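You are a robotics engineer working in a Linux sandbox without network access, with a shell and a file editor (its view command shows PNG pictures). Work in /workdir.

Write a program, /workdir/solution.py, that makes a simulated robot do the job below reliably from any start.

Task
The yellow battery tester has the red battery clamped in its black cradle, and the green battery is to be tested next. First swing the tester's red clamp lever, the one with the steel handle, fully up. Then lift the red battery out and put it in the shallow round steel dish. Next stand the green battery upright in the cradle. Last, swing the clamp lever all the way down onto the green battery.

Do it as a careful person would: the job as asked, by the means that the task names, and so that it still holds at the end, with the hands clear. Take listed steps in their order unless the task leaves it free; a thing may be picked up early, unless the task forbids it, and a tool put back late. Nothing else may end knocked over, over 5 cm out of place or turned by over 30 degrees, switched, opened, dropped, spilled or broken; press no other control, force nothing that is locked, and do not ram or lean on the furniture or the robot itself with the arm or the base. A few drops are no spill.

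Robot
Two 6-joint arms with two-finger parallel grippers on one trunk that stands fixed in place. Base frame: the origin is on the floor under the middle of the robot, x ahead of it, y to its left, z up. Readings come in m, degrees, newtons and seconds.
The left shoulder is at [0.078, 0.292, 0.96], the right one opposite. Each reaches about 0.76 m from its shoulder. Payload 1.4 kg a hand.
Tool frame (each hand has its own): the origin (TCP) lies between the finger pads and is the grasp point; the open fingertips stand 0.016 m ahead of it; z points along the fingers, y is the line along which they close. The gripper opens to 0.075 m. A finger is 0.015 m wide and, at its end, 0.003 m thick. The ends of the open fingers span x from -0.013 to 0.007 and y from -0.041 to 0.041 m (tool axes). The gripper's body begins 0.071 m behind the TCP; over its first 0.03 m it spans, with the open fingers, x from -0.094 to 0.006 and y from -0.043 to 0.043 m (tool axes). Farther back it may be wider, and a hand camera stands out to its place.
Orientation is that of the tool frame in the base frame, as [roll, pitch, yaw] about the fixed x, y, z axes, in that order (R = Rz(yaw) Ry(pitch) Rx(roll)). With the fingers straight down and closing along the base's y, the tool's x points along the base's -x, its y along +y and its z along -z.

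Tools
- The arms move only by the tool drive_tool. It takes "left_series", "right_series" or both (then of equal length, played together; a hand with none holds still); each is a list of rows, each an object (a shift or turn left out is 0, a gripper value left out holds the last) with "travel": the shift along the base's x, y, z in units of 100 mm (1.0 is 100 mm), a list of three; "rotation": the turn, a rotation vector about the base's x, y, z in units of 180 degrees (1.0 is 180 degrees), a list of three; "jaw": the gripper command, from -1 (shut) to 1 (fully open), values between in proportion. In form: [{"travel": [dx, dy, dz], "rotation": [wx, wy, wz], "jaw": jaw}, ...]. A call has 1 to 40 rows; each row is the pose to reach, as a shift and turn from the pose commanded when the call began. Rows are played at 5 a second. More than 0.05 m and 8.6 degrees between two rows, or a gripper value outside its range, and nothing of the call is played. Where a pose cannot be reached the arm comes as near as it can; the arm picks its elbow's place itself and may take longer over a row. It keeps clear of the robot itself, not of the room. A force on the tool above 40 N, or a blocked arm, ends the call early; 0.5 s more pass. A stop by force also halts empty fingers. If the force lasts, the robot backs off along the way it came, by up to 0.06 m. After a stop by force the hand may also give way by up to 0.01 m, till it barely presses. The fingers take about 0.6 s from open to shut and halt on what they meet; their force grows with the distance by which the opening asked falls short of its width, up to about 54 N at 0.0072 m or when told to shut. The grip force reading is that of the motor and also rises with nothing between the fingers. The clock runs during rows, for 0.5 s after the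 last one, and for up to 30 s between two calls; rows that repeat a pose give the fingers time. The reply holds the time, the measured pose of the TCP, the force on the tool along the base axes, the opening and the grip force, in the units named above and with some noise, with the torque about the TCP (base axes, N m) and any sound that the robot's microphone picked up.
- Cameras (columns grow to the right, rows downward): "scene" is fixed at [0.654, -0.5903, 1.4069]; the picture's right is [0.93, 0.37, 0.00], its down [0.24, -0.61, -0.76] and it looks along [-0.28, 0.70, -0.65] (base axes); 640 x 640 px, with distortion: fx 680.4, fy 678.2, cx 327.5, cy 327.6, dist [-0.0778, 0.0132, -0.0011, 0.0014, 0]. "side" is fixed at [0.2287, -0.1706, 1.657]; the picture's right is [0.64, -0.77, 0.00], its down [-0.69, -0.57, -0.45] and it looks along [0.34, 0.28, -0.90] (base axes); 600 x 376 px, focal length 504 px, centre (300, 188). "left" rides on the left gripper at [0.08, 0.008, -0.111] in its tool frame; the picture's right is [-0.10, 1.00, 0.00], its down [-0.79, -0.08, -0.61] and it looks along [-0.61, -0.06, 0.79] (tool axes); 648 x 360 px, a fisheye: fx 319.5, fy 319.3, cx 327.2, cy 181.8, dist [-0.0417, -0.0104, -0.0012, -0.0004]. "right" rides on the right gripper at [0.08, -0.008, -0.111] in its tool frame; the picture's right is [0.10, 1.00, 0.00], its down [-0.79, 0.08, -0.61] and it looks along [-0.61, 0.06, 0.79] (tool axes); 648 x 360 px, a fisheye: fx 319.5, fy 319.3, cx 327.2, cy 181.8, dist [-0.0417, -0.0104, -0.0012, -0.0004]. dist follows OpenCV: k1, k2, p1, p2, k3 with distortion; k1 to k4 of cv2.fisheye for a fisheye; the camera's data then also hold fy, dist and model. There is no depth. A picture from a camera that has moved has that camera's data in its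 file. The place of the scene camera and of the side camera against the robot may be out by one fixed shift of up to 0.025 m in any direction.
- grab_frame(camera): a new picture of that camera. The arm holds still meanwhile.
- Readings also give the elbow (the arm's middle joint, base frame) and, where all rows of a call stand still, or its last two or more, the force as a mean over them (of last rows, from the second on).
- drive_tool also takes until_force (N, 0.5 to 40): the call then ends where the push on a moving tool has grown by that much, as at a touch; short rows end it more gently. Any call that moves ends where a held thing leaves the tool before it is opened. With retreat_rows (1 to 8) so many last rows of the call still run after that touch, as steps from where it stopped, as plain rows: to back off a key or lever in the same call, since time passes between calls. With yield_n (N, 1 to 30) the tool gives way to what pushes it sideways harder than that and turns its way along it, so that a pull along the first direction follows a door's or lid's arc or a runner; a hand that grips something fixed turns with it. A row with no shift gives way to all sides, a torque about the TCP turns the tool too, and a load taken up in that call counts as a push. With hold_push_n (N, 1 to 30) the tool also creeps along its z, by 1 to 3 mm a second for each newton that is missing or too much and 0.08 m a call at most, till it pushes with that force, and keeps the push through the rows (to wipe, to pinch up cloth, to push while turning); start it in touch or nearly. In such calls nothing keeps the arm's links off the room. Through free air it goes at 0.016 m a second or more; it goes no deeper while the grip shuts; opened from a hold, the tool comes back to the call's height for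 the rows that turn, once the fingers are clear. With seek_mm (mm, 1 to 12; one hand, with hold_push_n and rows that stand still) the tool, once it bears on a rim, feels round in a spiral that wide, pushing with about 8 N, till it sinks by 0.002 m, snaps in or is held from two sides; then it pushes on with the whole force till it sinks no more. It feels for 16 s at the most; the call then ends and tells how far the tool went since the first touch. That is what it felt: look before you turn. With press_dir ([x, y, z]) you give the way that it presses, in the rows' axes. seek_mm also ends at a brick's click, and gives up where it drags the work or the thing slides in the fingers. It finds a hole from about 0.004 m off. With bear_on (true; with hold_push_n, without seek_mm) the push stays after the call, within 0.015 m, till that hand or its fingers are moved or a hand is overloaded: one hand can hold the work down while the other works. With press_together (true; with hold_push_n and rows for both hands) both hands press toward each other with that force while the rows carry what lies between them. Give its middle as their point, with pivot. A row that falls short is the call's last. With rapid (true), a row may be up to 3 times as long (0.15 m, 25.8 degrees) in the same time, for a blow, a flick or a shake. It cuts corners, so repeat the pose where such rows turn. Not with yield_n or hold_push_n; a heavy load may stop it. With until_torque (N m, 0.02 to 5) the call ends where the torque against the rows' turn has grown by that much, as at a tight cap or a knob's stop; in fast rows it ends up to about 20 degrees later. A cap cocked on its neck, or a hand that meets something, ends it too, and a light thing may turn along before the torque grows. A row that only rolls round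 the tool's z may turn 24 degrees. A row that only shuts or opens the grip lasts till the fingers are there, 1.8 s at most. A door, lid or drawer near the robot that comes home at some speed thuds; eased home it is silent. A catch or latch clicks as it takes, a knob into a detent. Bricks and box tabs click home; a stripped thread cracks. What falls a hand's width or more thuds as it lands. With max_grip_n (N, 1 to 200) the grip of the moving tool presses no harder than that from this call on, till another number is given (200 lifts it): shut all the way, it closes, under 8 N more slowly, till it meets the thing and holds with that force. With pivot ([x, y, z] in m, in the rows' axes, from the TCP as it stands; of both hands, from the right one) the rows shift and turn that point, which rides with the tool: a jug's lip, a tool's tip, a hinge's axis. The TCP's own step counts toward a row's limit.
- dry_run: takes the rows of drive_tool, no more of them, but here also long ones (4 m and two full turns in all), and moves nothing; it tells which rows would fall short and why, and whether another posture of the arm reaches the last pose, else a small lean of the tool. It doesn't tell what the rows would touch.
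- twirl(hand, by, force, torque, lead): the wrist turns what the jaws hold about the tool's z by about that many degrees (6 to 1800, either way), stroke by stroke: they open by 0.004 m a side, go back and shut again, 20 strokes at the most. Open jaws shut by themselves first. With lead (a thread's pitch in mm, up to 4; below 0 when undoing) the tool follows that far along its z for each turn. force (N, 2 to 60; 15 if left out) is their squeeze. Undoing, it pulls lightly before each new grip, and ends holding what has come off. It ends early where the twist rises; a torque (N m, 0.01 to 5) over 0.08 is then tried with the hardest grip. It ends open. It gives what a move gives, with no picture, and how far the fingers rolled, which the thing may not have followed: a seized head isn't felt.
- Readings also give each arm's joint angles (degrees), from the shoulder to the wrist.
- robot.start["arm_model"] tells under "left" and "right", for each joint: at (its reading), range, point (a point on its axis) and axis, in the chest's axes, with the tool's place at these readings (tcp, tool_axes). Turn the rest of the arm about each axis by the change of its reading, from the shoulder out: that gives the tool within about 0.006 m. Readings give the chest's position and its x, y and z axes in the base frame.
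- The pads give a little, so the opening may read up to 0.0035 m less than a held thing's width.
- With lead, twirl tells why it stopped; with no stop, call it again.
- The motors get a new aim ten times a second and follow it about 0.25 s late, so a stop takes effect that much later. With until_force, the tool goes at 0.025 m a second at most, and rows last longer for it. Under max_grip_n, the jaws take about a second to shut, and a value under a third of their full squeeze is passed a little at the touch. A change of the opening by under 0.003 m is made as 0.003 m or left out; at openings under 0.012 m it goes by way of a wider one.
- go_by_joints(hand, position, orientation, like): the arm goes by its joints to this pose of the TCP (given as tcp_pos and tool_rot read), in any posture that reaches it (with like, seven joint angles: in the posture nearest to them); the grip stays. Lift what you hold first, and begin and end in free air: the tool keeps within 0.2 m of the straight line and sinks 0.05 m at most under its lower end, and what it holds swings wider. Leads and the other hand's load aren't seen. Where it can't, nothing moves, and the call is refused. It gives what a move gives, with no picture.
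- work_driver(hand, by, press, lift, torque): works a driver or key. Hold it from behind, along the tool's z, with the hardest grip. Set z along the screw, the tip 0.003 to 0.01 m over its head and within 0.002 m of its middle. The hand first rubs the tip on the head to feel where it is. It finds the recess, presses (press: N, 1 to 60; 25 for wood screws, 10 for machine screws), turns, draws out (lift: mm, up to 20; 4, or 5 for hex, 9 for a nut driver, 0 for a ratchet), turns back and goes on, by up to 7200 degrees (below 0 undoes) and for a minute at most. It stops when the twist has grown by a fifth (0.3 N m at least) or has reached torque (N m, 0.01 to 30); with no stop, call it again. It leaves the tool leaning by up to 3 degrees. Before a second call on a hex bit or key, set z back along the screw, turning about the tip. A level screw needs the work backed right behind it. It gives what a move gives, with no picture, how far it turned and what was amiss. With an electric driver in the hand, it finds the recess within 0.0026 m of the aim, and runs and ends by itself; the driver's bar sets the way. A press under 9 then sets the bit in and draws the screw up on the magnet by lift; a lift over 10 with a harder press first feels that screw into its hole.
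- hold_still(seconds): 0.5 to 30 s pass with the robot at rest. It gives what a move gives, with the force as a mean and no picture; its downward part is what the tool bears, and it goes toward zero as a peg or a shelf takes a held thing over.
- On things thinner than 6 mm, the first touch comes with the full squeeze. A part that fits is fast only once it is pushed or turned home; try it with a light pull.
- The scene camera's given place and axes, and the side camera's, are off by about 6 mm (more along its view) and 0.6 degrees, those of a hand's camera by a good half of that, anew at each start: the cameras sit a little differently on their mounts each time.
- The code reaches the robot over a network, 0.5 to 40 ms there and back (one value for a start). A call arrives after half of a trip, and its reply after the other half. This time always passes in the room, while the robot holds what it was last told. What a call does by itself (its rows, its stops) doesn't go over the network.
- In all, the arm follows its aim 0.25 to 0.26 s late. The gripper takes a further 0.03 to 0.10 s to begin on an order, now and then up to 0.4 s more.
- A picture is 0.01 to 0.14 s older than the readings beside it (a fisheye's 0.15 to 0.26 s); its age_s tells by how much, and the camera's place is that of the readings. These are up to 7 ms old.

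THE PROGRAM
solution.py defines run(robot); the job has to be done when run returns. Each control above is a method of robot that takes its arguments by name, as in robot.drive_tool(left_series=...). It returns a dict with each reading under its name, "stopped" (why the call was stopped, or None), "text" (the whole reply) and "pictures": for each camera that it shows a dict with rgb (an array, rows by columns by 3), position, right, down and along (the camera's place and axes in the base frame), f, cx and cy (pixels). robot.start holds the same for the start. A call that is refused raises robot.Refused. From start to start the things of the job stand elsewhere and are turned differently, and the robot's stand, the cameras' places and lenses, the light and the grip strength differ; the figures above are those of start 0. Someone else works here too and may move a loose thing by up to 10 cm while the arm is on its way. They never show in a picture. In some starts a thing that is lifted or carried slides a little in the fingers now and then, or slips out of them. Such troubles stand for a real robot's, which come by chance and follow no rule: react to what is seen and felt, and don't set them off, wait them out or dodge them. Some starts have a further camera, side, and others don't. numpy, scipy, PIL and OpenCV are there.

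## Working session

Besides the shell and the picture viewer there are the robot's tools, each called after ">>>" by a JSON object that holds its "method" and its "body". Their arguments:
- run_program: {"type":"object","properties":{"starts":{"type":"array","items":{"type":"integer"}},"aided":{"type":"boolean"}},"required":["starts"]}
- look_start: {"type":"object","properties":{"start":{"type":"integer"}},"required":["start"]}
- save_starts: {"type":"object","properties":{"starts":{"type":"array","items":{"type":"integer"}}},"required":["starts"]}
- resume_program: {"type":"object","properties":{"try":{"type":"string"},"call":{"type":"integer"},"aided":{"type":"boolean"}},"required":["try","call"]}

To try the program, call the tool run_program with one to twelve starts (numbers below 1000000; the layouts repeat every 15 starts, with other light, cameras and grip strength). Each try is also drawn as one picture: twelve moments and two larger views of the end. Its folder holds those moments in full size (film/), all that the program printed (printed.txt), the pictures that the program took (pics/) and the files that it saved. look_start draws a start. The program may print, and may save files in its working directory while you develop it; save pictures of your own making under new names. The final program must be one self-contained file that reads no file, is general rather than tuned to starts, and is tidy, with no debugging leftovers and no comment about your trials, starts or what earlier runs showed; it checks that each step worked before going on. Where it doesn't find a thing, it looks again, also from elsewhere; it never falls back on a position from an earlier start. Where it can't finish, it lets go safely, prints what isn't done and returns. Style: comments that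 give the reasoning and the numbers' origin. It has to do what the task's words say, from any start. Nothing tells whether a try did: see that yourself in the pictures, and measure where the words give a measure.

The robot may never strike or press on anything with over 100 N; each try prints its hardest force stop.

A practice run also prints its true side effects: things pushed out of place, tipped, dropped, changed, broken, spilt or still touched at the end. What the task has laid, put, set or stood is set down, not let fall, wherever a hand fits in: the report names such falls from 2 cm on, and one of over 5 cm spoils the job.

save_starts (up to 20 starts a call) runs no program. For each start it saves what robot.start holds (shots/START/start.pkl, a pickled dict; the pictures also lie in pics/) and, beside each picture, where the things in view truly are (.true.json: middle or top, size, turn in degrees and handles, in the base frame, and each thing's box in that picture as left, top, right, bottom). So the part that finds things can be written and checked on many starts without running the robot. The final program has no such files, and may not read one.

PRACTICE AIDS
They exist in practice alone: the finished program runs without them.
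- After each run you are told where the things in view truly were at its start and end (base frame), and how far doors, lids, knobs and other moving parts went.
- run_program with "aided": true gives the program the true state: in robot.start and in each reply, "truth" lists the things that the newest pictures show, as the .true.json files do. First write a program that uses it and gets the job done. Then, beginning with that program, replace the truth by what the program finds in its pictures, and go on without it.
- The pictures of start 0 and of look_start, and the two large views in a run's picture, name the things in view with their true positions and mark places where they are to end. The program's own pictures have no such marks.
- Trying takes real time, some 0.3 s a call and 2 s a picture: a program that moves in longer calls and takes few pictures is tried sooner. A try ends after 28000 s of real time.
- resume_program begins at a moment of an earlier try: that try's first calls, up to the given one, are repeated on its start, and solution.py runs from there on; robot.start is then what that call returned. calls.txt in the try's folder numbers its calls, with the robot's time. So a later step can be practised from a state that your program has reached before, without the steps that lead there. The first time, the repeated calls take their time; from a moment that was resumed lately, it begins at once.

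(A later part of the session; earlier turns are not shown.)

```bash
cd /workdir; sed -n 1,420p parts/70_job.py
```

```text
# ---------------------------------------------------------------- the job

# Poses are given as (x, y, z, tilt, yaw) for the left hand and mirrored for the right one. A hand waits at the
# bench's near edge or, should it hide the middle of the bench from a fixed camera there, beside the robot.
HOMES = [(0.25, 0.42, 1.03, 15, 20), (0.1, 0.55, 1.0, 30, 80)]
BENCH_MIDDLE = [(x, y, BENCH) for x in np.linspace(0.3, 0.65, 7) for y in np.linspace(-0.3, 0.3, 11)]
# From here a hand's camera overlooks the bench.
LOOKOUTS = [(0.36, 0.2, 1.02, 15, -15), (0.25, 0.2, 1.02, 8, -35), (0.42, 0.36, 1.0, 22, -55)]

FINGERTIP = np.array([0.006, 0.0, 0.0165])  # the shut fingers' lowest corner when they lean
# Free yellow top to hold the tester down by: between cradle and test button, or beyond the button.
HOLD_SPOTS = np.array([[-0.018, -0.049, TESTER_TOP], [0.007, -0.107, TESTER_TOP]])
BUTTON_AND_CRADLE = np.vstack([solid.cloud for solid in TESTER if solid.corners[:, 2].max() > 0.03])
HOLD_FORCE = 13.0  # N; with the tester's own 4.5 N that outweighs 1.4 N m at the hinge
# Grips on the lever: its point, the point between the pads that takes it, and the width there.
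Grip = namedtuple("Grip", "lever tool width")
PLATE = Grip((-0.043, 0.0, 0.001), (-0.002, 0.0, 0.007), 0.0172)  # the red plate's end, by its sides
HANDLE = Grip((-0.044, 0.0, 0.022), (-0.003, 0.0, 0.003), 0.007)  # the handle's near leg, by its sides
BOTH_LEGS = Grip((-0.029, 0.0, 0.0185), (0.0, 0.0, 0.0), 0.04)  # the handle's length, from the left
LEVER_SHUT = 1.2  # degrees, lying on a battery's nub
LEVER_CATCH = 8.0  # the catch acts below this angle
PRESS_DOWN = np.array([0.25, 0.0, -1.0])  # leaning toward the post, against the closing torque's tipping
STEEPEST = 78  # degrees from straight down at which the hand's camera still hangs 4 cm over the bench
HOVER = DISH_HEIGHT + 0.008  # how high over its place a battery arrives
ROUNDS = 20  # the job takes six or seven; the rest are for what goes wrong
MOST_TORQUE = 1.5  # N m; the stiffest catch, 25 N at the handle, takes 1.05


class Job:
    def __init__(self, robot):
        self.robot = robot
        self.hands = self.left, self.right = Hand(robot, "left"), Hand(robot, "right")
        self.left.other, self.right.other = self.right, self.left
        self.bench = Bench(self.hands)
        self.tester_touched = False  # since a fixed camera last saw it
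        self.catch = 0.0  # the torque last used on a stiff catch
        self.onward = {}  # the ease of going on from a battery set aside, by its place and direction
        self.cameras = {name: None for name in ("scene", "side") if name in robot.start["pictures"]}
        for hand in self.hands:
            hand.see(robot.start["pictures"][hand.side])
        self.homes = {hand: self.choose_home(hand) for hand in self.hands}

    # ------------------------------------------------------------ looking

    def choose_home(self, hand):
        views = [View(self.robot.start["pictures"][name], name) for name in self.cameras]

        def hidden(T):
            return sum((view.first_hit(view.scene([], None, hand.silhouette(T)),
                                       view.project(BENCH_MIDDLE))[0] >= 0).sum() for view in views)

        return min((hand.mirrored(*home) for home in HOMES), key=hidden)

    def fixed_view(self, name):
        view = View(self.robot.grab_frame(camera=name)["pictures"][name], name)
        view.blockers = [piece for hand in self.hands for piece in hand.silhouette(hand.pose)]
        if self.cameras[name] is not None:
            view.T = self.cameras[name]
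        return view

    def hand_view(self, hand):
        view = hand.see()
        view.blockers += hand.other.silhouette(hand.other.pose)
        return view

    def sight(self, hand, needed=True, close=False):
        """Corrects a hand's pose by where its camera sees the tester; returns the corrected view.

        close: from near the lever the yellow body is out of sight, so what stands on it counts too.
        """
        bench, view = self.bench, self.hand_view(hand)
        parts = ["lever", *filter(bench.seated, bench.cells)] if close else []
        model = TESTER + [solid for solids, T in bench.things(*{"tester", *bench.cells} - {*parts}) if close
                          for solid in placed(solids, inv(bench.tester) @ T)]
        slack = [0.01] * 3 + [3] * 3 if hand.located else [0.025] * 3 + [4] * 3
        T, share, count = view.locate(model, bench.tester, slack, bench.things("tester", *parts),
                                      80 if close or not hand.located else 40)
        fix = bench.tester @ inv(T)
        # A hand's error changes by up to 2 cm with its posture; a bigger jump means that the tester has been moved.
        jump = np.linalg.norm(gap(hand.pose, fix @ hand.pose)[0])
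        if share < 0.55 or count < 40 or jump > (0.025 if hand.located else 0.06):
            if needed:
                hand.located = False
                raise Trouble(f"the {hand.side} camera doesn't see the tester where it was")
            return view
        hand.correct(fix @ hand.pose)
        view.T, view.blockers[0] = fix @ view.T, (view.blockers[0][0], hand.pose)
        return view

    def all_views(self):
        """The fixed cameras first, then the hands' cameras from one lookout after another."""
        for name in self.cameras:
            yield self.fixed_view(name)
        for lookout, hand in product(LOOKOUTS, self.hands):
            if not hand.carrying and self.attempt(self.travel, hand, hand.mirrored(*lookout), WIDEST):
                view = self.hand_view(hand) if self.bench.tester is None else self.sight(hand, needed=False)
                self.park(hand)
                yield view

    def survey(self):
        """Finds everything anew; later views are taken only while something is missing or doubtful."""
        bench, taken, more = self.bench, [], self.all_views()

        def search(finder, *args, sure=0.0, views=len(self.cameras) + 2 * len(LOOKOUTS)):
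            best = None
            for i in range(views):
                taken.extend(islice(more, max(0, i + 1 - len(taken))))
                found = finder(taken[i], *args) if i < len(taken) else None
                best = max(filter(None, (best, found)), key=lambda find: find[1], default=None)
                if best and best[1] > sure - 0.04 * i:
                    break
            return best and best[0]

        tester = search(self.spot_tester)
        if tester is None:
            raise Trouble("the tester isn't to be seen")
        self.note_tester(tester)
        if any(T is None for T in self.cameras.values()):
            taken.extend(islice(more, max(0, len(self.cameras) - len(taken))))
            for view in taken:
                self.register(view)
        angle = search(self.spot_lever, views=len(self.cameras))
        bench.angle = bench.angle if angle is None else angle
        for paint in bench.cells:
            if not bench.holder(paint):
                bench.cells[paint] = search(self.spot_cell, paint, sure=0.7)
        bench.dish, self.onward = search(self.spot_dish, sure=0.58), {}
        if angle is None:  # from a lookout it is too small to measure
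            if not (self.face_lever(side=True) or self.face_lever()):
                raise Trouble("the lever isn't to be seen")
            self.park(self.left)

    def note_tester(self, T):
        """Where someone else has put the tester, it is to stay; where the lever has dragged it, it isn't.

        A shift of up to 7 cm with no hand on the lever may be either's doing: half way is near to both places.
        """
        bench = self.bench
        if bench.tester is None:
            bench.home = T
        elif not self.tester_touched and apart(T[:3, 3], bench.tester[:3, 3]) > 0.025:
            bench.home = T if apart(T[:3, 3], bench.home[:3, 3]) > 0.07 else part_way(bench.home, T, 0.5)
        bench.move_tester(T)
        self.tester_touched = False

    def spot_tester(self, view):
        bench = self.bench
        if view.fisheye:
            slack = [0.03, 0.03, 0.012, 3, 3, 20]
        elif self.cameras[view.camera] is None:
            slack = [0.03, 0.03, 0.02, 0.7, 0.7, 20]
        else:
            slack = [0.03, 0.03, 0.001, 0.2, 0.2, 20]
        found = None
        if bench.tester is not None:
            T, share, count = view.locate(TESTER, bench.tester, slack, bench.things("tester"), 20)
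            found = (T, count) if share > 0.8 and count > 50 else None
        seated = "red" if bench.tester is None else next(filter(bench.seated, bench.cells), None)
        found = found or find_tester(view, bench.angle, seated, slack)
        if found and self.cameras.get(view.camera) is None:
            view.T = upright(found[0]) @ inv(found[0]) @ view.T
        return found and (upright(found[0]), found[1])

    def register(self, view):
        """A fixed camera's stated place is out by up to 3 cm: the tester, once found, gives the true one."""
        bench = self.bench
        if view.camera in self.cameras and self.cameras[view.camera] is None:
            T, share, count = view.locate(TESTER, bench.tester, [0.03] * 3 + [0.7] * 3, bench.things("tester"))
            if share > 0.7 and count > 40:
                view.T = self.cameras[view.camera] = bench.tester @ inv(T) @ view.T

    def spot_lever(self, view):
        return find_lever(view, self.bench.tester, self.bench.things("lever"))

    def spot_cell(self, view, paint):
        """Looks for a battery in the cradle, and else anywhere; where it was before counts for more."""
        bench, others = self.bench, self.bench.things(paint)
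        found = fit_cell(view, paint, seat(bench.tester), others, 0.002, 1.0, 4)
        if found and apart(found[0][:3, 3], bench.tester[:3, 3]) < 0.007:
            return found[0], found[1] + 0.2
        candidates = find_cells(view, paint, others)
        found = bench.cells[paint] is not None and fit_cell(view, paint, bench.cells[paint], others, 0.004, 2.0, 6)
        if found:
            candidates.append((found[0], found[1] + 0.03))
        found = max(candidates, key=lambda fit: fit[1], default=None)
        return found and (bench.grounded(view, found[0]), found[1])

    def spot_dish(self, view):
        """Other edges on the bench score up to 0.48 as a ring; less will do where the dish was before."""
        before = self.bench.dish
        area = DISH_AREA if before is None else before[:2] + [[-0.12], [0.12]]  # it may be moved by 0.1 m
        place, score = find_dish(view, self.bench.things(), area)
        if before is not None and apart(place, before) < (0.025 if view.fisheye else 0.01):
            place, score = before if view.fisheye else place, score + 0.2  # a hand may be out by 2 cm
        return (place, score) if score > 0.5 else None

    # ------------------------------------------------------------ getting about

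    def ease(self, hand, T, obstacles, opening, rise=0.0):
        """From 0 to 1: how freely a hand gets to a pose, from behind and from above; below 0 it doesn't."""
        poses = [T, backed(T, 0.025), backed(T, 0.06), shifted(T, rise * UP)]
        spare = hand.spare(poses).min() / 8
        if spare < 0:
            return -1.0
        room = min(clearance(gripper(opening)[1:], poses, obstacles, BENCH - 0.008),  # fingertips may go low
                   clearance(HAND_BODY, poses, obstacles, BENCH + 0.004))
        return min(spare, 0.15 if self.bench.among_tools([T]) else 1,
                   np.interp(room, (0, 0.004, 0.012), (0, 0.1, 1), left=-1))

    def easiest(self, hand, poses, obstacles, opening, also=lambda T: T, least=0.0):
        """The first of these poses that the hand gets to freely, and to `also` of it; else the best, or None."""
        best = (least - 0.05, None)
        for T in poses:
            ease = min(self.ease(hand, P, obstacles, opening) for P in (T, also(T)))
            if ease > best[0] + 0.05:
                best = (ease, T)
            if ease > 0.95:
                break
        return best[1]

    def ways(self, hand, target):
        """Lists of waypoints to a pose, from the low and short ones to the high ones."""
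        start = hand.pose

        def raised(T, height, slant=0.0):
            rise = max(BENCH + height - T[2, 3], 0)
            return shifted(T, rise * (UP - slant * T[:3, 2] * (1, 1, 0)))

        if hand.carrying:
            half = part_way(start, target, 0.5)[:3, :3]
            front = apply(self.bench.tester, [(-0.07, -0.04, 0), (-0.1, -0.08, 0), (-0.07, 0.04, 0)])
            for height in (max(start[2, 3], target[2, 3]) - BENCH, 0.13, 0.2):
                up, over = raised(start, height), raised(target, height)
                yield [up, over, target]
                for via in front:
                    yield [up, pose((*via[:2], up[2, 3]), half), over, target]
        else:
            if apart(start[:3, 3], target[:3, 3]) < 0.13:
                yield [target]
            # Over longer ways an empty hand stays above the tallest tools about.
            for height, slant in product((0.16, 0.22), (0.5, 0.0, 1.2)):
                up, over = raised(start, height, slant), raised(target, height, slant)
                yield [up, over, target]
                yield [up, *hand.sweep(up, over), target]
        for lift in (0, 6, 12, 20) if hand.carrying else (15, 25):
            yield hand.sweep(start, target, lift)

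    def travel(self, hand, target, opening=None):
        """Takes a hand to a pose by the first way that it reaches and that clears the known things."""
        bench, start = self.bench, hand.pose
        solids = hand_solids(max(hand.opening, opening or 0))
        if hand.carrying:
            solids = solids + [Solid("plain", apply(hand.cell, CELL[hand.carrying][0].corners[::3]))]
        obstacles = bench.obstacles(hand)

        def room(poses):
            """The least room, and the least less what the hand's error grows by as it turns: 2 cm in 90 degrees."""
            rooms = np.array([clearance(solids, [T], obstacles) for T in poses])
            return rooms.min(), min(rooms - [0.012 * np.linalg.norm(gap(start, T)[1]) for T in poses])

        least, enough = np.minimum(np.array(room([start, target])) - 0.002, (0.005, 0.012))
        options = [(way, between(start, way, 0.012)) for way in self.ways(hand, target)]
        if hand.carrying:  # should it slip, it mustn't land on the test button
            button = apply(bench.tester, BUTTON)
            options.sort(key=lambda option: min(apart(T[:3, 3], button) for T in option[1]) < 0.04)
        options.sort(key=lambda option: bench.among_tools(option[1]))
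        best = (-np.inf, None)
        for way, poses in options:
            spare = hand.spare([start] + poses)
            if spare[1:].min() > min(spare[0], max(spare[-1], 0), 1) - 1:
                bare, safe = room(poses)
                best = (safe, way) if bare > least and safe > best[0] else best
            if best[0] > enough:
                break
        if best[1] is None:
            raise Trouble(f"the {hand.side} hand finds no clear way")
        hand.go(*best[1], within=0.008, step=0.015 if hand.carrying else 0.03, opening=opening)

    def carry(self, hand, target):
        """Takes a battery to a pose; if the hand has to tilt much for it, it stops short to see its error."""
        if abs(lean(hand.pose) - lean(target)) > 25 or np.linalg.norm(gap(hand.pose, target)[1]) > 1.2:
            stops = [shifted(backed(target, back), up * UP) for back, up in ((0.04, 0.02), (0.06, 0), (0.03, 0))]
            if self.attempt(self.travel, hand, stops[np.minimum(hand.spare(stops), 1).argmax()]):
                self.check_grip(hand)
        self.travel(hand, target)

    def back_off(self, hand, distance, rise=0.0):
        """Draws a hand back along its fingers; where the arm can't, more toward its shoulder."""
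        start = shifted(hand.pose, rise * UP)
        inward = unit((hand.arm.points[0] - hand.position) * (1, 1, 0))
        ends = [shifted(backed(start, distance * (1 - share / 2)), distance * share * inward) for share in (0, 0.5, 1)]
        hand.move(start, ends[np.minimum(hand.spare(ends), 0).argmax()], step=0.01)

    def park(self, hand):
        if np.linalg.norm(gap(hand.pose, self.homes[hand])[0]) > 0.04:
            self.travel(hand, self.homes[hand])

    def get_clear(self, hand):
        if hand.gripping and not hand.carrying:
            hand.release()
        if hand.position[2] < BENCH + 0.16 and self.bench.tester is not None:
            near = clearance(hand_solids(hand.opening), [hand.pose], self.bench.obstacles(hand)) < 0.015
            hand.relax()
            if near:
                self.back_off(hand, *((0.0, 0.03) if hand.carrying else (0.04, 0.012)))

    def withdraw(self):
        """Gets both hands clear of the things; a battery that is still in one is set down on the way."""
        for hand in self.hands:
            self.attempt(self.get_clear, hand)
            if hand.carrying:
                self.follow_tester()
                self.attempt(self.put_aside, hand)
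        for hand in self.hands:
            if not hand.carrying and not self.attempt(self.park, hand):
                self.attempt(self.back_off, hand, 0.04, 0.03)
                self.attempt(self.park, hand)

    # ------------------------------------------------------------ the lever

    def hold_tester(self, left_poses):
        """The tester is lighter than its catch is stiff, so the right hand's fingertips press it down."""
        hand, bench = self.right, self.bench
        obstacles = np.vstack([bench.obstacles(hand, "tester"), apply(bench.tester, BUTTON_AND_CRADLE)]
                              + [apply(T, solid.cloud) for T in left_poses for solid in hand_solids(0.064)])
        for spot in apply(bench.tester, HOLD_SPOTS):
            touch = self.easiest(hand, [with_point(bench.tester[:3, :3] @ aim(tilt, yaw), FINGERTIP, spot)
                                        for tilt in (38, 45, 52) for yaw in (35, 50, 20, 65, 5)],
                                 obstacles, 0.0, lambda T: shifted(T, 0.03 * UP), least=0.3)
            if touch is not None:
                break
        else:
            raise Trouble("the right hand has no room to hold the tester")
        if not hand.located:
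            self.travel(hand, shifted(backed(touch, 0.11), 0.05 * UP), WIDEST)
            self.sight(hand)
        self.travel(hand, shifted(backed(touch, 0.06), 0.03 * UP), WIDEST)
        self.sight(hand)
        hand.go(shifted(backed(touch, 0.02), 0.02 * UP), opening=0.0, within=0.004)
        self.sight(hand)
        hand.go(shifted(touch, 0.008 * UP), step=0.008, within=0.003)
        self.sight(hand)
        hand.move(shifted(touch, -0.002 * UP), step=0.004, touching=True)
        # Leaning the push along the fingers spares the weak wrist, and friction still holds it.
        # The links bend under the load, so the push is renewed from where the hand has got to.
        push = HOLD_FORCE * (0.3 * unit(touch[:3, 2] * (1, 1, 0)) - UP)
        for share in (0.4, 1):
            tip = apply(hand.pose, FINGERTIP)
            if apart(tip, spot) > 0.008 or abs(tip[2] - spot[2]) > 0.008:
                raise Trouble("the fingertips didn't come to rest on the tester")
            hand.move(hand.pose, touching=True, push=share * push)

    def face_lever(self, side=False):
        """Brings the left hand before or beside the lever; returns whether its angle could be measured."""
        hand, bench = self.left, self.bench
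        place, yaw = ((-0.03, 0.075, 0.165), -58) if side else ((-0.075, 0, 0.155), 0)
        lookout = self.easiest(hand, [bench.tester @ pose(place, aim(tilt, yaw)) for tilt in (38, 45, 52, 28, 60)],
                               bench.obstacles(hand), WIDEST)
        if lookout is None:
            raise Trouble("the left hand has no room to look at the lever")
        if not hand.located:
            self.travel(hand, shifted(backed(lookout, 0.03), 0.01 * UP), WIDEST)
            self.sight(hand)
        self.travel(hand, lookout, WIDEST)
        if self.tester_touched:
            self.follow_tester()
        found = self.spot_lever(self.sight(hand))
        bench.angle = found[0] if found else bench.angle
        return found is not None

    def follow_tester(self):
        """A hand on the lever drags the light tester by as much as its own error; the fixed cameras tell."""
        found = next(filter(None, (self.spot_tester(self.fixed_view(name)) for name in self.cameras)), None)
        self.note_tester(found[0] if found else self.bench.tester)

    def on_lever(self, grip, tilt, yaw=0):
        bench = self.bench
        return with_point(bench.tester[:3, :3] @ aim(tilt, yaw), grip.tool,
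                          apply(lever_pose(bench.tester, bench.angle), grip.lever))

    def swung(self, T, degrees, place=None):
        """A hand on the lever, once that has turned and the tester has gone to `place`."""
        tester = self.bench.tester
        return lever_pose(tester if place is None else place, degrees) @ inv(lever_pose(tester, 0)) @ T

    def near_lever(self, grip, target):
        """Brings the open jaws close to the lever; returns whether they get there after what that look shows."""
        self.travel(self.left, backed(target, 0.04), grip.width + 0.024)
        self.sight(self.left, needed=False, close=True)
        return self.left.spare([target])[0] > 0

    def take_lever(self, grip, target):
        hand = self.left
        hand.go(backed(target, 0.022), step=0.008, within=0.003)
        self.sight(hand, close=True)
        hand.go(target, step=0.005)
        self.tester_touched = True
        # 10 mm short gives the full squeeze, yet can't spin the tester far should the handle slip.
        if abs(hand.grip(grip.width - 0.01) - grip.width) > 0.0045:
            raise Trouble(f"the fingers shut to {hand.opening * 1000:.0f} mm, which isn't the lever's width")

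    def leave_lever(self, turned):
        hand, bench = self.left, self.bench
        bench.angle = np.clip(bench.angle + turned, LEVER_SHUT, LEVER_UP)
        hand.release()
        self.back_off(hand, 0.04)

    def plan_stroke(self, grip, to):
        """The pose at which to grip the lever, and the degrees toward an angle that the hand can then turn it."""
        hand, bench = self.left, self.bench
        obstacles, whole = bench.obstacles(hand, "lever"), to - bench.angle
        best = (0.0, None, 0.0)
        for tilt in range(STEEPEST, 0, -6):
            target = self.on_lever(grip, tilt)
            ease = self.ease(hand, target, obstacles, grip.width + 0.024)
            for by in np.linspace(0, whole, int(abs(whole) / 6) + 2)[1:]:
                if ease < 0.3 or not 0 < tilt - by <= STEEPEST:
                    break
```

```bash
cd /workdir; sed -n 421,850p parts/70_job.py; cat parts/95_dev.py
```

```text
                ease = min(ease, self.ease(hand, self.swung(target, by), obstacles, grip.width + 0.026))
                if ease >= 0.3 and abs(by) + 5 * ease > best[0]:
                    best = (abs(by) + 5 * ease, target, by)
        if best[1] is None:
            raise Trouble("the left hand has no room to turn the lever")
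        return best[1:]

    def stroke(self, grip, to, place=None):
        """Turns the lever toward an angle as far as one grip allows, and slides the tester to `place`.

        The hand holds hard and turns with the lever: a torque doesn't drag the tester as a push would.
        With no place given, the tester goes back toward where it first stood.
        """
        hand, bench = self.left, self.bench
        for _ in range(3):
            target, by = self.plan_stroke(grip, to)
            if self.near_lever(grip, target):
                break
        self.take_lever(grip, target)
        start = hand.pose
        while abs(by) > 6 and hand.spare([self.swung(start, by)])[0] < 0:  # a close look may cost reach
            by -= 3 * np.sign(by)
        places = [part_way(bench.tester, bench.home if place is None else place, s) for s in (1, 0.6, 0.3, 0)]
        place = places[np.minimum(hand.spare([self.swung(start, by, T) for T in places]), 1).argmax()]
        free = max(by, min(0, LEVER_CATCH - bench.angle))
        hand.move(*[self.swung(start, share * free, part_way(bench.tester, place, share))
                    for share in np.linspace(0, 1, int(abs(free) / 3) + 4)], touching=True)
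        if by < free:  # into the catch, with as much force as the wrist can spare
            hand.move(self.swung(start, by, place), touching=True, push=place[:3, :3] @ PRESS_DOWN * 7)
        bench.move_tester(place)
        self.leave_lever(by)

    def side_grip(self, way, place, least):
        """The pose for taking both legs of the handle, were the tester at `place`; None if there is no room.

        The jaws have to be within 14 degrees of square: any more and their squeeze spins the tester.
        """
        hand, bench = self.left, self.bench
        seated = list(filter(bench.seated, bench.cells))
        obstacles = bench.obstacles(hand, "tester", "lever", *seated)
        if clearance(TESTER[:1], [place], obstacles, 0) < 0.008 and not np.allclose(place, bench.tester):
            return None
        poses = [self.swung(self.on_lever(BOTH_LEGS, tilt, yaw), 0, place)
                 for yaw in (-87, -82, -77) for tilt in (66, 60, 72, 54, 78)]
        about = lever_pose(place, 13 if way > 0 else -8) @ inv(lever_pose(place, 0))
        return self.easiest(hand, poses, obstacles, BOTH_LEGS.width + 0.026, lambda T: about @ T, least)

    def work_catch(self, way):
        """Turns the lever out of its catch (+1) or into it (-1), holding the handle by both its legs.

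        A pinch slips at a third of a N m, so it serves only where this grip has no room. The torque grows
        in small steps, each counted from where the hand is, so nothing is wound up when the catch gives.
        """
        hand, bench = self.left, self.bench
        self.face_lever(side=True)
        target = self.side_grip(way, bench.tester, 0.45)
        if target is None:  # at the end of the arm's reach, the tester is first turned a little toward it
            places = [bench.home @ pose(TESTER_MIDDLE + (dx, 0, 0), turn("z", yaw)) @ pose(-TESTER_MIDDLE)
                      for dx, yaw in ((0, 0), (0, 10), (-0.015, 14), (0, 18), (-0.03, 18))]
            place = next((T for T in places if self.side_grip(way, T, 0.8) is not None), None)
            if place is not None:
                self.face_lever()
                self.stroke(HANDLE, bench.angle, place)
                self.face_lever(side=True)
            target = self.side_grip(way, bench.tester, 0.0)
        grip = BOTH_LEGS
        if target is None:
            self.face_lever()
            grip, target = HANDLE, self.easiest(hand, [self.on_lever(HANDLE, tilt) for tilt in (62, 70, 54, 78, 46)],
                                                bench.obstacles(hand, "lever"), HANDLE.width + 0.026,
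                                                lambda T: self.swung(T, 18 if way > 0 else -10))
        if target is None:
            raise Trouble("the left hand has no room to grip the handle")
        if way > 0:
            self.hold_tester([target, backed(target, 0.04), self.swung(target, 15)])
        self.near_lever(grip, target)
        self.take_lever(grip, target)
        start, width = hand.pose, hand.opening
        axis, handle = apply(pose(rotation=bench.tester[:3, :3]), [(0, 1, 0), grip.lever])
        # On the way down, 10 N at the handle for each N m keep the tester from tipping; the rest is torque.
        force = bench.tester[:3, :3] @ PRESS_DOWN * (10 if way < 0 else 0)
        torque = (way - np.cross(handle, force) @ axis) * axis
        # Shutting takes about what opening took; each further try gets more.
        most = MOST_TORQUE if way > 0 else min(self.catch + 0.3, MOST_TORQUE)
        for self.catch in np.arange(0.2, most + 0.05, 0.1):
            hand.move(self.swung(hand.pose, 0.5 * way), touching=True,
                      push=self.catch * force, torque=self.catch * torque)
            turned = np.degrees(gap(start, hand.pose)[1] @ axis)
            # The pads alone give 6 degrees for each N m; closing jaws mean that the handle is slipping.
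            if turned > LEVER_CATCH + 4 or hand.opening < width - 0.002:
                break
        self.leave_lever(turned)

    def raise_lever(self):
        bench = self.bench
        if bench.angle < LEVER_CATCH:
            return self.work_catch(+1)
        self.face_lever()
        for _ in range(5):
            if LEVER_CATCH - 2 < bench.angle < LEVER_UP - 3:
                self.stroke(HANDLE if bench.angle < 25 else PLATE, LEVER_UP + 2)
                self.face_lever()

    def lower_lever(self):
        bench = self.bench
        if bench.angle < LEVER_CATCH + 3:
            return self.work_catch(-1)
        for _ in range(6):
            if bench.angle > LEVER_CATCH + 3:
                self.face_lever()
            if bench.angle > LEVER_CATCH + 3:
                self.stroke(*((PLATE, 25) if bench.angle > 45 else (HANDLE, LEVER_SHUT - 3)))

    # ------------------------------------------------------------ the batteries

    def goal(self, paint, cell):
        """Where a battery is to rest, and whether standing; a fallen red one may lie in the dish."""
        if paint == "red":
            return self.bench.dish + DISH_FLOOR * UP, lean(cell) < 45
        return apply(self.bench.tester, CRADLE_FLOOR * UP), True

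    def headings(self, hand, place, most=45, step=15):
        """Yaws for a hand at a place, the most natural first."""
        natural = bearing(place - hand.arm.points[0])
        return [natural + side * turned for turned in range(0, most + 1, step) for side in (1, -1)][1:]

    def best_rest(self, hand, held, place, standing, obstacles):
        """The easiest pose at which to set down a battery held so: (ease, pose)."""
        best = (-1.0, None)
        if standing and width_in(held) > CELL_LENGTH:  # held by its ends, it can't be stood on one
            return best
        for yaw in self.headings(hand, place, 135):
            T = rest_pose(held, place, yaw, standing)
            ease = self.ease(hand, T, obstacles, min(width_in(held) + 0.027, WIDEST), HOVER)
            if ease > best[0] + 0.05:
                best = (ease, T)
            if ease > 0.95:
                break
        return best

    def grips(self, paint, cell):
        """Every way to take a battery, the steadiest first: ease, hand, (tilt, yaw), and its pose in the tool."""
        for hand in sorted(self.hands, key=lambda hand: apart(hand.arm.points[0], cell[:3, 3])):
            obstacles = self.bench.obstacles(hand, paint)
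            if stands(cell):
                grips = product((45, 50, 38, 54, 30, 20), self.headings(hand, cell[:3, 3]))
            else:  # by its sides, or else by its ends
                grips = [*product((20, 33, 45, 5, -12, -32, -27, -20), (0, 180)), *product((20, 35, 0, 45), (90, -90))]
            for grip in grips:
                T = grip_pose(cell, *grip)
                ease = self.ease(hand, T, obstacles, opening_for(cell, T), 0.03)
                if ease > 0:
                    yield ease, hand, grip, inv(T) @ cell

    def direct_grip(self, paint, cell):
        """How a battery is best taken straight to its goal: (ease, hand, grip)."""
        place, standing = self.goal(paint, cell)
        best, rests = (-1.0, None, None), {}
        for ease, hand, grip, held in self.grips(paint, cell):
            if ease > best[0] + 0.05:
                key = (hand.side, *held[:3, 2].round(1))
                if key not in rests:
                    rests[key] = self.best_rest(hand, held, place, standing, self.bench.obstacles(hand, paint))[0]
                if min(ease, rests[key]) > best[0] + 0.05:
                    best = (min(ease, rests[key]), hand, grip)
            if best[0] > 0.95:
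                break
        return best

    def best_aside(self, hand, paint, held, standing):
        """Where a battery held so is best set down to be taken anew: (ease of what follows, place, yaw)."""
        obstacles, onward, best = self.bench.obstacles(hand, paint), self.onward, (-2.0, None, None)
        for place in self.bench.spots:
            if np.linalg.norm(obstacles - place, axis=1).min() < 0.05:
                continue
            for yaw in self.headings(hand, place, 120, 30):
                rest = rest_pose(held, place, yaw, standing)
                ease = self.ease(hand, rest, obstacles, WIDEST, HOVER)
                if ease > 0.2 and paint == "red" and self.bench.dish is None:
                    return ease, place, yaw
                if ease > max(best[0], 0.2):
                    key = (*place, *(3 * (rest @ held)[:3, 2]).round())
                    if key not in onward:  # at worst, a plus end that points more ahead is a step forward
                        onward[key] = max(self.direct_grip(paint, rest @ held)[0], 0.1 * key[3] - 0.5)
                    best = max(best, (min(ease, onward[key]), place, yaw), key=lambda option: option[0])
                if best[0] > 0.6:
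                    return best
        return best

    def choose_grip(self, paint):
        """The hand and grip for a battery: straight to its goal if that is easy, or else to a better place."""
        cell = self.bench.cells[paint]
        best, kinds = self.direct_grip(paint, cell), set()
        if best[0] < 0.2:
            for ease, hand, grip, held in sorted(self.grips(paint, cell), key=lambda way: -round(way[0], 1)):
                if ease > best[0] + 0.1 and best[0] < 0.6 and (hand, grip[1]) not in kinds:
                    kinds.add((hand, grip[1]))
                    ease = min(ease, self.best_aside(hand, paint, held, lean(cell) < 45)[0])
                    best = max(best, (ease, hand, grip), key=lambda option: option[0])
        if best[1] is None:
            raise Trouble(f"no hand can get at the {paint} battery")
        return best[1:]

    def track_cell(self, hand, paint, shift):
        """Sees from close by where a loose battery is; returns the view, and whether it was as thought."""
        bench, before = self.bench, self.bench.cells[paint]
        view, others = self.sight(hand, needed=bench.seated(paint)), bench.things(paint)
        found = fit_cell(view, paint, before, others, shift, 3.0 if stands(before) else 6.0)
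        if found and np.linalg.norm(gap(found[0], before)[0]) < 3 * shift and stands(found[0]) == stands(before):
            bench.cells[paint] = found[0]
            return view, True
        found = max(find_cells(view, paint, others), key=lambda fit: fit[1], default=None)
        if found is None:
            raise Trouble(f"the {paint} battery isn't where it was")
        bench.cells[paint] = found[0]
        return view, False

    def find_plus(self, paint):
        """Looks at the ends of a fallen battery till it is clear which is to go up."""
        bench = self.bench
        for end, hand in product((0, 180), self.hands):
            cell = bench.cells[paint]
            lookout = self.easiest(hand, [backed(grip_pose(cell, tilt, end + turned), 0.085)
                                          for turned in (0, 25, -25, 45, -45) for tilt in (25, 40)],
                                   bench.obstacles(hand), WIDEST, least=0.3)
            if lookout is not None:
                self.park(hand.other)
                self.travel(hand, lookout, WIDEST)
                view, _ = self.track_cell(hand, paint, 0.012)
                cell = bench.cells[paint]
                way = 1 if lean(cell) < 45 else plus_end(view, paint, cell, bench.things(paint))
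                if way:
                    bench.cells[paint] = cell_pose(cell[:3, 3], way * cell[:3, 2])
                    return
        raise Trouble(f"neither end of the {paint} battery is to be seen")

    def check_grip(self, hand, at_tester=False):
        """Sees how the battery sits in the jaws, since it may slide."""
        paint, view = hand.carrying, self.sight(hand, at_tester)
        found = fit_cell(view, paint, hand.pose @ hand.cell, self.bench.things(paint), 0.005, 5.0)
        if found:
            hand.cell = inv(hand.pose) @ found[0]

    def approach(self, paint):
        """Brings a hand before a battery, planning anew if it turns out to be elsewhere; returns hand and grip."""
        for _ in range(3):
            if paint == "green" and lean(self.bench.cells[paint]) > 45:
                self.find_plus(paint)
            hand, grip = self.choose_grip(paint)
            self.park(hand.other)
            self.travel(hand, backed(grip_pose(self.bench.cells[paint], *grip), 0.06), WIDEST)
            if self.track_cell(hand, paint, 0.012)[1]:
                return hand, grip
        raise Trouble(f"the {paint} battery isn't where it was")

    def pick(self, hand, paint, grip):
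        bench = self.bench

        def target():
            return grip_pose(bench.cells[paint], *grip)

        width, opening = width_in(inv(target()) @ bench.cells[paint]), opening_for(bench.cells[paint], target())
        for distance, within in ((0.03, 0.003), (0.0, 0.002)):
            hand.go(backed(target(), distance), step=0.01, within=within, opening=opening)
            if not self.track_cell(hand, paint, 0.005)[1]:
                raise Trouble(f"the {paint} battery moved as the hand came near")
        hand.go(target(), step=0.004, within=0.003)
        if abs(hand.grip() - width) > 0.006:
            raise Trouble(f"the fingers shut to {hand.opening * 1000:.0f} mm, which isn't a battery's width")
        hand.cell, hand.carrying = inv(hand.pose) @ bench.cells[paint], paint
        hand.cell[1, 3] = 0  # the jaws centre it
        hand.go(shifted(hand.pose, 0.026 * UP), step=0.005, within=0.004)
        self.check_grip(hand)

    def lower(self, hand, rest, beyond):
        """Lowers the battery in small steps till it is borne; returns how far above `rest` that was.

        The force reading is too coarse for this, but the soft arm simply stays behind its command:
        10 mm of that is about the battery's weight.
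        """
        short = 0.0
        while short < 0.01 and hand.position[2] > rest[2, 3] - beyond:
            height = hand.position[2] - 0.004
            hand.move(shifted(rest, (height - rest[2, 3]) * UP), step=0.004, touching=True)
            missed = hand.position[2] - height
            short = short + missed if missed > 0.0025 else 0.0
        return hand.position[2] - rest[2, 3]

    def let_go(self, hand):
        self.bench.cells[hand.carrying] = self.bench.cell(hand.carrying)
        hand.release()
        self.back_off(hand, 0.05)

    def set_down(self, hand, rest):
        hand.go(shifted(rest, 0.015 * UP), step=0.008, within=0.005)
        self.lower(hand, rest, 0.015)
        self.let_go(hand)

    def put_aside(self, hand):
        standing = lean(self.bench.cell(hand.carrying)) < 45
        _, place, yaw = self.best_aside(hand, hand.carrying, hand.cell, standing)
        if place is None:
            raise Trouble(f"the {hand.side} hand finds no place to set the {hand.carrying} battery down")
        self.carry(hand, shifted(rest_pose(hand.cell, place, yaw, standing), HOVER * UP))
        self.check_grip(hand)
        self.set_down(hand, rest_pose(hand.cell, place, yaw, standing))

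    def goal_rest(self, hand):
        """The pose at which the hand has its battery at its goal, or None if it can't get there."""
        goal = self.goal(hand.carrying, self.bench.cell(hand.carrying))
        return self.best_rest(hand, hand.cell, *goal, self.bench.obstacles(hand))[1]

    def plan_rest(self, hand):
        rest = self.goal_rest(hand)
        if rest is None:
            raise Trouble(f"the {hand.side} hand can't reach the {hand.carrying} battery's place")
        return rest

    def dish_moved(self, hand):
        before = self.bench.dish
        views = (self.fixed_view(name) if name else self.hand_view(hand) for name in (*self.cameras, None))
        found = next(filter(None, map(self.spot_dish, views)), None)
        if not found:
            raise Trouble("the dish isn't to be seen")
        self.bench.dish = found[0]
        return apart(before, found[0]) > 0.008

    def put_in_dish(self, hand):
        for _ in range(3):
            self.carry(hand, shifted(self.plan_rest(hand), HOVER * UP))
            self.check_grip(hand)
            if not self.dish_moved(hand):
                return self.set_down(hand, self.plan_rest(hand))
        raise Trouble("the dish doesn't stay put")

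    def put_in_cradle(self, hand):
        """The cradle leaves 2.5 mm a side; a battery that meets the rim is tried again a little aside."""
        bench, hover = self.bench, CRADLE_RIM - CRADLE_FLOOR + 0.008
        rest = self.plan_rest(hand)
        yaw = bearing(rest[:3, 1]) - 90
        self.carry(hand, shifted(rest, (hover + 0.01) * UP))
        for aside in ((0, 0), (0, 0), (0, 1), (0, -1), (1, 0), (-1, 0)):
            place = apply(bench.tester, (*0.002 * np.array(aside), CRADLE_FLOOR))
            for _ in range(4):
                self.check_grip(hand, True)
                rest = rest_pose(hand.cell, place, yaw, True)
                foot = apply(bench.cell("green"), -CELL_LENGTH / 2 * UP)
                if apart(foot, place) < 0.0015 and abs(hand.position[2] - rest[2, 3] - hover) < 0.004:
                    break
                hand.go(shifted(rest, hover * UP), step=0.004, within=0.0015)
            if self.lower(hand, rest, 0.008) < 0.007:
                return self.let_go(hand)
            hand.relax()
            hand.move(shifted(hand.pose, 0.008 * UP), step=0.004)
        raise Trouble("the green battery stops on the cradle's rim")

    def bring(self, paint):
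        bench, hand = self.bench, self.bench.holder(paint)
        if bench.cell(paint) is None or (paint == "red" and bench.dish is None):
            raise Trouble(f"the {paint} battery or its place isn't to be seen")
        if hand is None:
            hand, grip = self.approach(paint)
            self.pick(hand, paint, grip)
        if self.goal_rest(hand) is None:  # a new grip, or the other hand, will have to do it
            self.put_aside(hand)
        else:
            (self.put_in_dish if paint == "red" else self.put_in_cradle)(hand)

    # ------------------------------------------------------------ the whole

    def to_do(self):
        """The steps that the last survey shows to be left, in their order."""
        bench, steps = self.bench, []
        if not bench.seated("green") and bench.angle < LEVER_UP - 5:
            steps.append(("swing the lever up", self.raise_lever))
        if not bench.in_dish("red"):
            steps.append(("put the red battery in the dish", lambda: self.bring("red")))
        if not bench.seated("green"):
            steps.append(("stand the green battery in the cradle", lambda: self.bring("green")))
        if not bench.seated("green") or bench.angle > LEVER_SHUT + 2.5:
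            steps.append(("swing the lever down", self.lower_lever))
        return steps

    def attempt(self, step, *args):
        """Runs a step and returns whether it worked; if not, says what was seen."""
        try:
            step(*args)
            return True
        except (Trouble, self.robot.Refused) as trouble:
            print("Trouble:", trouble)
            return False

    def give_up(self):
        """A battery that is still held is lowered till it is borne, right where the hand is."""
        for hand in self.hands:
            if hand.carrying:
                height = self.bench.cell(hand.carrying)[2, 3] - BENCH - CELL_RADIUS
                self.attempt(self.lower, hand, shifted(hand.pose, -height * UP), 0.01)
                self.attempt(hand.release)
        self.withdraw()

    def work(self):
        """Each round gets the hands clear, looks at what is left to do, and does the first of it."""
        left = ["find the things on the bench"]
        for rounds in range(ROUNDS + 1):
            self.withdraw()
            if self.attempt(self.survey):
                steps = self.to_do()
                left = [name for name, _ in steps]
                if not steps:
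                    print("Done: the red battery is in the dish, and the green one is clamped in the cradle.")
                    return
                if rounds < ROUNDS:
                    print("Step:", left[0])
                    self.attempt(steps[0][1])
        self.give_up()
        print("Not done:", "; ".join(left))


def run(robot):
    Job(robot).work()


# ---- DEV ONLY
import pickle, time, traceback
np.set_printoptions(suppress=True, precision=1, linewidth=200)
LOG = []
def log(*a):
    LOG.append(' '.join(str(x) for x in a))
class Spy:
    def __init__(s, r): s.r = r; s.start = r.start; s.Refused = r.Refused; s.n = 0; s.truth = {}; s.t = 0; s.keep(r.start); s.calls = []
    def keep(s, o):
        for t in o.get('truth', []) or []:
            s.truth[t['name'] + str(t.get('id', ''))] = t
        s.last = o.get('truth', []) or []
    def __getattr__(s, n):
        def f(**k):
            o = getattr(s.r, n)(**k); s.n += 1; s.keep(o); s.t = o.get('time', s.t)
            if n != 'grab_frame':
                s.calls.append((s.n, k, {a: b for a, b in o.items() if a not in ('pictures', 'truth')}))
                for l in o['text'].split('\n'):
                    if l.strip() and not l.startswith(('left_', 'right_', 'chest', 'time', 'left joints', 'right joints', 'stops so far')): log('      !', l[:160])
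            return o
        return f
def tstr(r):
    out = cells = ''
    for t in r.last:
        if t['name'] == 'battery tester contact arm': out += ' LEV %s' % t.get('now')
        if t['name'] == 'battery tester': out += ' TES %s %s t%s' % (t['centre'], t.get('yaw'), t.get('tilt'))
        if t['name'] == 'torch battery': cells += ' B%s t%s' % (t['centre'], t.get('tilt'))
        if t['name'] == 'battery tester test button' and abs(t['now']) > .0002: out += ' BUTTON %s' % t['now']
    return out + cells
def mm(v): return (1000 * np.asarray(v)).round(1)
def wrapm(cls, name, after=None, before=None):
    f = getattr(cls, name)
    def g(self, *a, **k):
        if before: before(self, *a, **k)
        r = f(self, *a, **k)
        if after: after(self, r, *a, **k)
        return r
    setattr(cls, name, g)
JOB = [None]
def rel(p):
    t = JOB[0].bench.tester
    return mm(apply(inv(t), p)) if t is not None else mm(p)
def a_move(h, r, *w, **k):
    d, rot = gap(h.pose, w[-1])
    log('   %d t%.0f %s move' % (h.robot.n, h.robot.t, h.side[0]), rel(h.position), 'err', mm(-d), np.degrees(-rot).round(1), 'F', h.value('ft_force').round(), 'My %.2f' % h.value('ft_torque')[1], 'op %.1f' % (1000 * h.opening), 'str', np.degrees(h.strain).round(1) if h.strain.any() else '')
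wrapm(Hand, 'move', a_move)
wrapm(Hand, 'grip', lambda h, r, *a: log('   %d grip %.1f F %s' % (h.robot.n, 1000 * r, h.value('grip_force'))))
_loc = View.locate
def loc(v, solids, guess, *a, **k):
    r = _loc(v, solids, guess, *a, **k)
    if VERB[0]:
        d, w = gap(guess, r[0])
        log('     %d %s loc %s' % (JOB[0].robot.n, v.camera, 'tester' if solids[0] is TESTER[0] else solids[0].paint), 'sh %.2f n %d' % r[1:], 'd', mm(d), np.degrees(w).round(1), tstr(JOB[0].robot) if solids[0] is TESTER[0] else '')
    if v.fisheye and VERB[0]:
        def pk(th): return [([(x.paint, x.corners.astype(np.float32)) for x in so], T) for so, T in th]
        FULL.append((JOB[0].robot.n, v.camera, v.T.copy(), pk([(solids, guess)]), a[0], pk(a[1]), a[2:], k, pk(v.blockers), r))
    VIEWS.append((JOB[0].robot.n, v.camera, v.T.copy(), 'tester' if solids[0] is TESTER[0] else solids[0].paint, r[0], guess))
    return r
VERB = [True]; VIEWS = []; FULL = []
View.locate = loc
_fc = find_cells
def find_cells(view, paint, others):
    VERB[0] = False; r = _fc(view, paint, others); VERB[0] = True
    log('     find_cells', view.camera, paint, [(rel(T[:3, 3]), round(T[2, 2], 2), round(m, 2)) for T, m in r]); return r
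_fd = find_dish
def find_dish(view, *a, **k):
    r = _fd(view, *a, **k); log('     %d dish' % JOB[0].robot.n, view.camera, r[0] is not None and rel(r[0]), '%.2f' % r[1]); return r
_fl = find_lever
def find_lever(view, *a):
    r = _fl(view, *a); log('     %d lever' % JOB[0].robot.n, view.camera, r and np.round(r, 2).tolist(), tstr(JOB[0].robot)); return r
def a_survey(j, r):
    b = j.bench
    log('SURVEY %d tester' % j.robot.n, mm(b.tester[:3, 3]), '%.1f' % bearing(b.tester[:3, 0]), 'lev %.1f' % b.angle, {p: (None if b.cell(p) is None else (rel(b.cell(p)[:3, 3]), round(lean(b.cell(p))))) for p in b.cells}, 'dish', b.dish is not None and rel(b.dish), 'cpu %.0f' % time.process_time())
wrapm(Job, 'survey', a_survey)
def a_ft(j, r): log('   TESTER off home', mm((j.bench.tester - j.bench.home)[:2, 3]), '%.1f' % (bearing(j.bench.tester[:3, 0]) - bearing(j.bench.home[:3, 0])))
wrapm(Job, 'follow_tester', a_ft); wrapm(Job, 'survey', a_ft)
wrapm(Job, 'take_lever', before=lambda j, g, T: log('  target tilt %.0f yaw %.0f' % (180 - lean(T), bearing(T[:3, 2]) - bearing(j.bench.tester[:3, 0]))))
for _n in ('hold_tester', 'face_lever', 'take_lever', 'leave_lever', 'work_catch', 'stroke', 'pick', 'lower', 'let_go', 'put_aside', 'find_plus', 'put_in_dish', 'put_in_cradle', 'withdraw'):
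    wrapm(Job, _n, before=lambda j, *a, _n=_n, **k: log(' >', _n, [x for x in a if isinstance(x, (int, float, str))]))
wrapm(Job, 'choose_grip', lambda j, r, *a: log(' grip chosen', r[0].side, r[1:], 'cpu %.0f' % time.process_time()))
wrapm(Job, 'check_grip', lambda j, r, h, *a: log('     held', mm(h.cell[:3, 3]), 'axis', h.cell[:3, 2].round(3).tolist(), 'foot', rel(apply(h.pose @ h.cell, -CELL_LENGTH / 2 * UP)), 'lean %.1f' % lean(h.pose @ h.cell)))
_print = print
def print(*a):
    log('##', *a); _print(JOB[0].robot.n, *a)
def run(robot):
    robot = Spy(robot); job = JOB[0] = Job.__new__(Job)
    try:
        job.__init__(robot); job.work()
    except Exception:
        log(traceback.format_exc()); _print(traceback.format_exc())
    open('log.txt', 'w').write('\n'.join(LOG) + '\n'); pickle.dump(VIEWS, open('views.pkl', 'wb')); pickle.dump(FULL, open('full.pkl', 'wb'))
    pickle.dump(({a: b for a, b in robot.start.items() if a != 'pictures'}, robot.calls), open('calls.pkl', 'wb'))
```

```bash
cd /workdir; cat exp/e6.py exp/e7.py exp/e8.py; cat lv.sh; cat ed.py; mkdir -p old/v6; cp parts/* old/v6/; cat parts/[0-9]*.py exp/e7.py exp/e8.py > solution.py; python3 -c "import solution"
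```

```text
# lets one battery go during its first carry, to practise the recovery
_ga = Spy.__getattr__
ST = {'done': False}
def ga(s, n):
    f = _ga(s, n)
    if n != 'drive_tool': return f
    def g(**k):
        j = JOB[0]
        if 'rng' not in ST:
            ST['rng'] = np.random.default_rng(int(1e4 * abs(s.start['left_tcp_pos'][0])) + int(s.start['pictures']['scene']['f'] * 10)); ST['paint'] = PAINT
        for h in j.hands:
            rows = k.get(h.side + '_series')
            if rows and h.carrying == ST['paint'] and not ST['done'] and ST.get('armed') and len(rows) > 6:
                ST['done'] = True; i = int(ST['rng'].uniform(0.1, 0.7) * len(rows))
                rows = [dict(r) for r in rows[:i + 1]]; rows += [dict(rows[-1], jaw=0.2)] * 3 + [dict(rows[-1], jaw=-1)] * 4
                k[h.side + '_series'] = rows; log('DROP')
                o = f(**k); h.reply = h.other.reply = o; h.command = h.arm.inverse([pose(h.arm.forward(np.array([ST['cmd']]))[0][0][:3, 3] + np.array(rows[-1]['travel']) / 10, spin(np.pi * np.array(rows[-1]['rotation'])) @ h.arm.forward(np.array([ST['cmd']]))[0][0][:3, :3])])[0][0]
                return o
        return f(**k)
    return g
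Spy.__getattr__ = ga
def arm(j, h, *a): ST['armed'] = bool(h.carrying); ST['cmd'] = h.command
wrapm(Job, 'travel', lambda *a: ST.update(armed=False), arm)
PAINT = "none"
# no side camera
_si = Spy.__init__
def si(s, r):
    _si(s, r); s.start = dict(r.start, pictures={k: v for k, v in r.start['pictures'].items() if k != 'side'})
Spy.__init__ = si
# lays the first battery of PAINT down at a random place and heading, then carries on with the job
PAINT = 'green'
_pick = Job.pick; ST = {}
def pick(j, h, paint, grip):
    _pick(j, h, paint, grip)
    if paint == PAINT and not ST:
        ST['done'] = 1; b = j.bench; s = j.robot.start
        rng = np.random.default_rng(int(s['pictures']['scene']['position'][0] * 1e4) % 99991)
        obs = b.obstacles(h)
        for _ in range(300):
            p = apply(b.tester, (rng.uniform(-.13, .0), rng.uniform(-.15, .16), 0)); yaw = rng.uniform(-120, 120)
            T = with_point(aim(4, yaw), h.cell[:3, 3], p + .04 * UP)
            if np.linalg.norm(obs - p, axis=1).min() > .045 and j.ease(h, T, obs, WIDEST, .04) > .5: break
        log('LAY', rel(p), yaw)
        j.travel(h, shifted(T, .04 * UP)); h.go(T, step=.008, within=.004); h.release(); h.move(shifted(h.pose, .04 * UP))
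        raise Trouble('laid down')
Job.pick = pick
# sh lv.sh RUN FROM TO : compact lever-phase log
python - "$@" <<'P'
import sys,re
run,a,b=sys.argv[1],int(sys.argv[2]),int(sys.argv[3]);n=0;last=''
for l in open(f'/workdir/runs/{run}/log.txt'):
    l=l.rstrip();m=re.match(r'\s*(?:SURVEY )?(\d+) ',l)
    if m:n=int(m.group(1))
    if not a<=n<=b: continue
    l=re.sub(r' B\[.*','',l); l=re.sub(r'\s+',' ',l)
    if 'lever right None' in l or 'face_lever' in l or 'leave_lever' in l: continue
    m=re.search(r' TES.*',l)
    if m:
        if m.group(0)==last: l=l[:m.start()]
        last=m.group(0)
    if ' move ' in l and len(sys.argv)<5:
        if 'op 74' in l or 'op 75' in l or 'op 35' in l or 'op 36' in l: continue
    print(l[:190])
P
def sub(p,a,b):
    s=open(p).read(); assert s.count(a)>=1,(p,a); open(p,'w').write(s.replace(a,b))
def cut(p,a,z,new):
    s=open(p).read(); i=s.index(a); j=s.index(z,i) if z else len(s); open(p,'w').write(s[:i]+new+s[j:])
G='parts/10_geom.py';S='parts/20_solid.py';V='parts/30_view.py';F='parts/40_find.py';J='parts/70_job.py';B='parts/60_bench.py';H='parts/50_hand.py';D='parts/95_dev.py'
```

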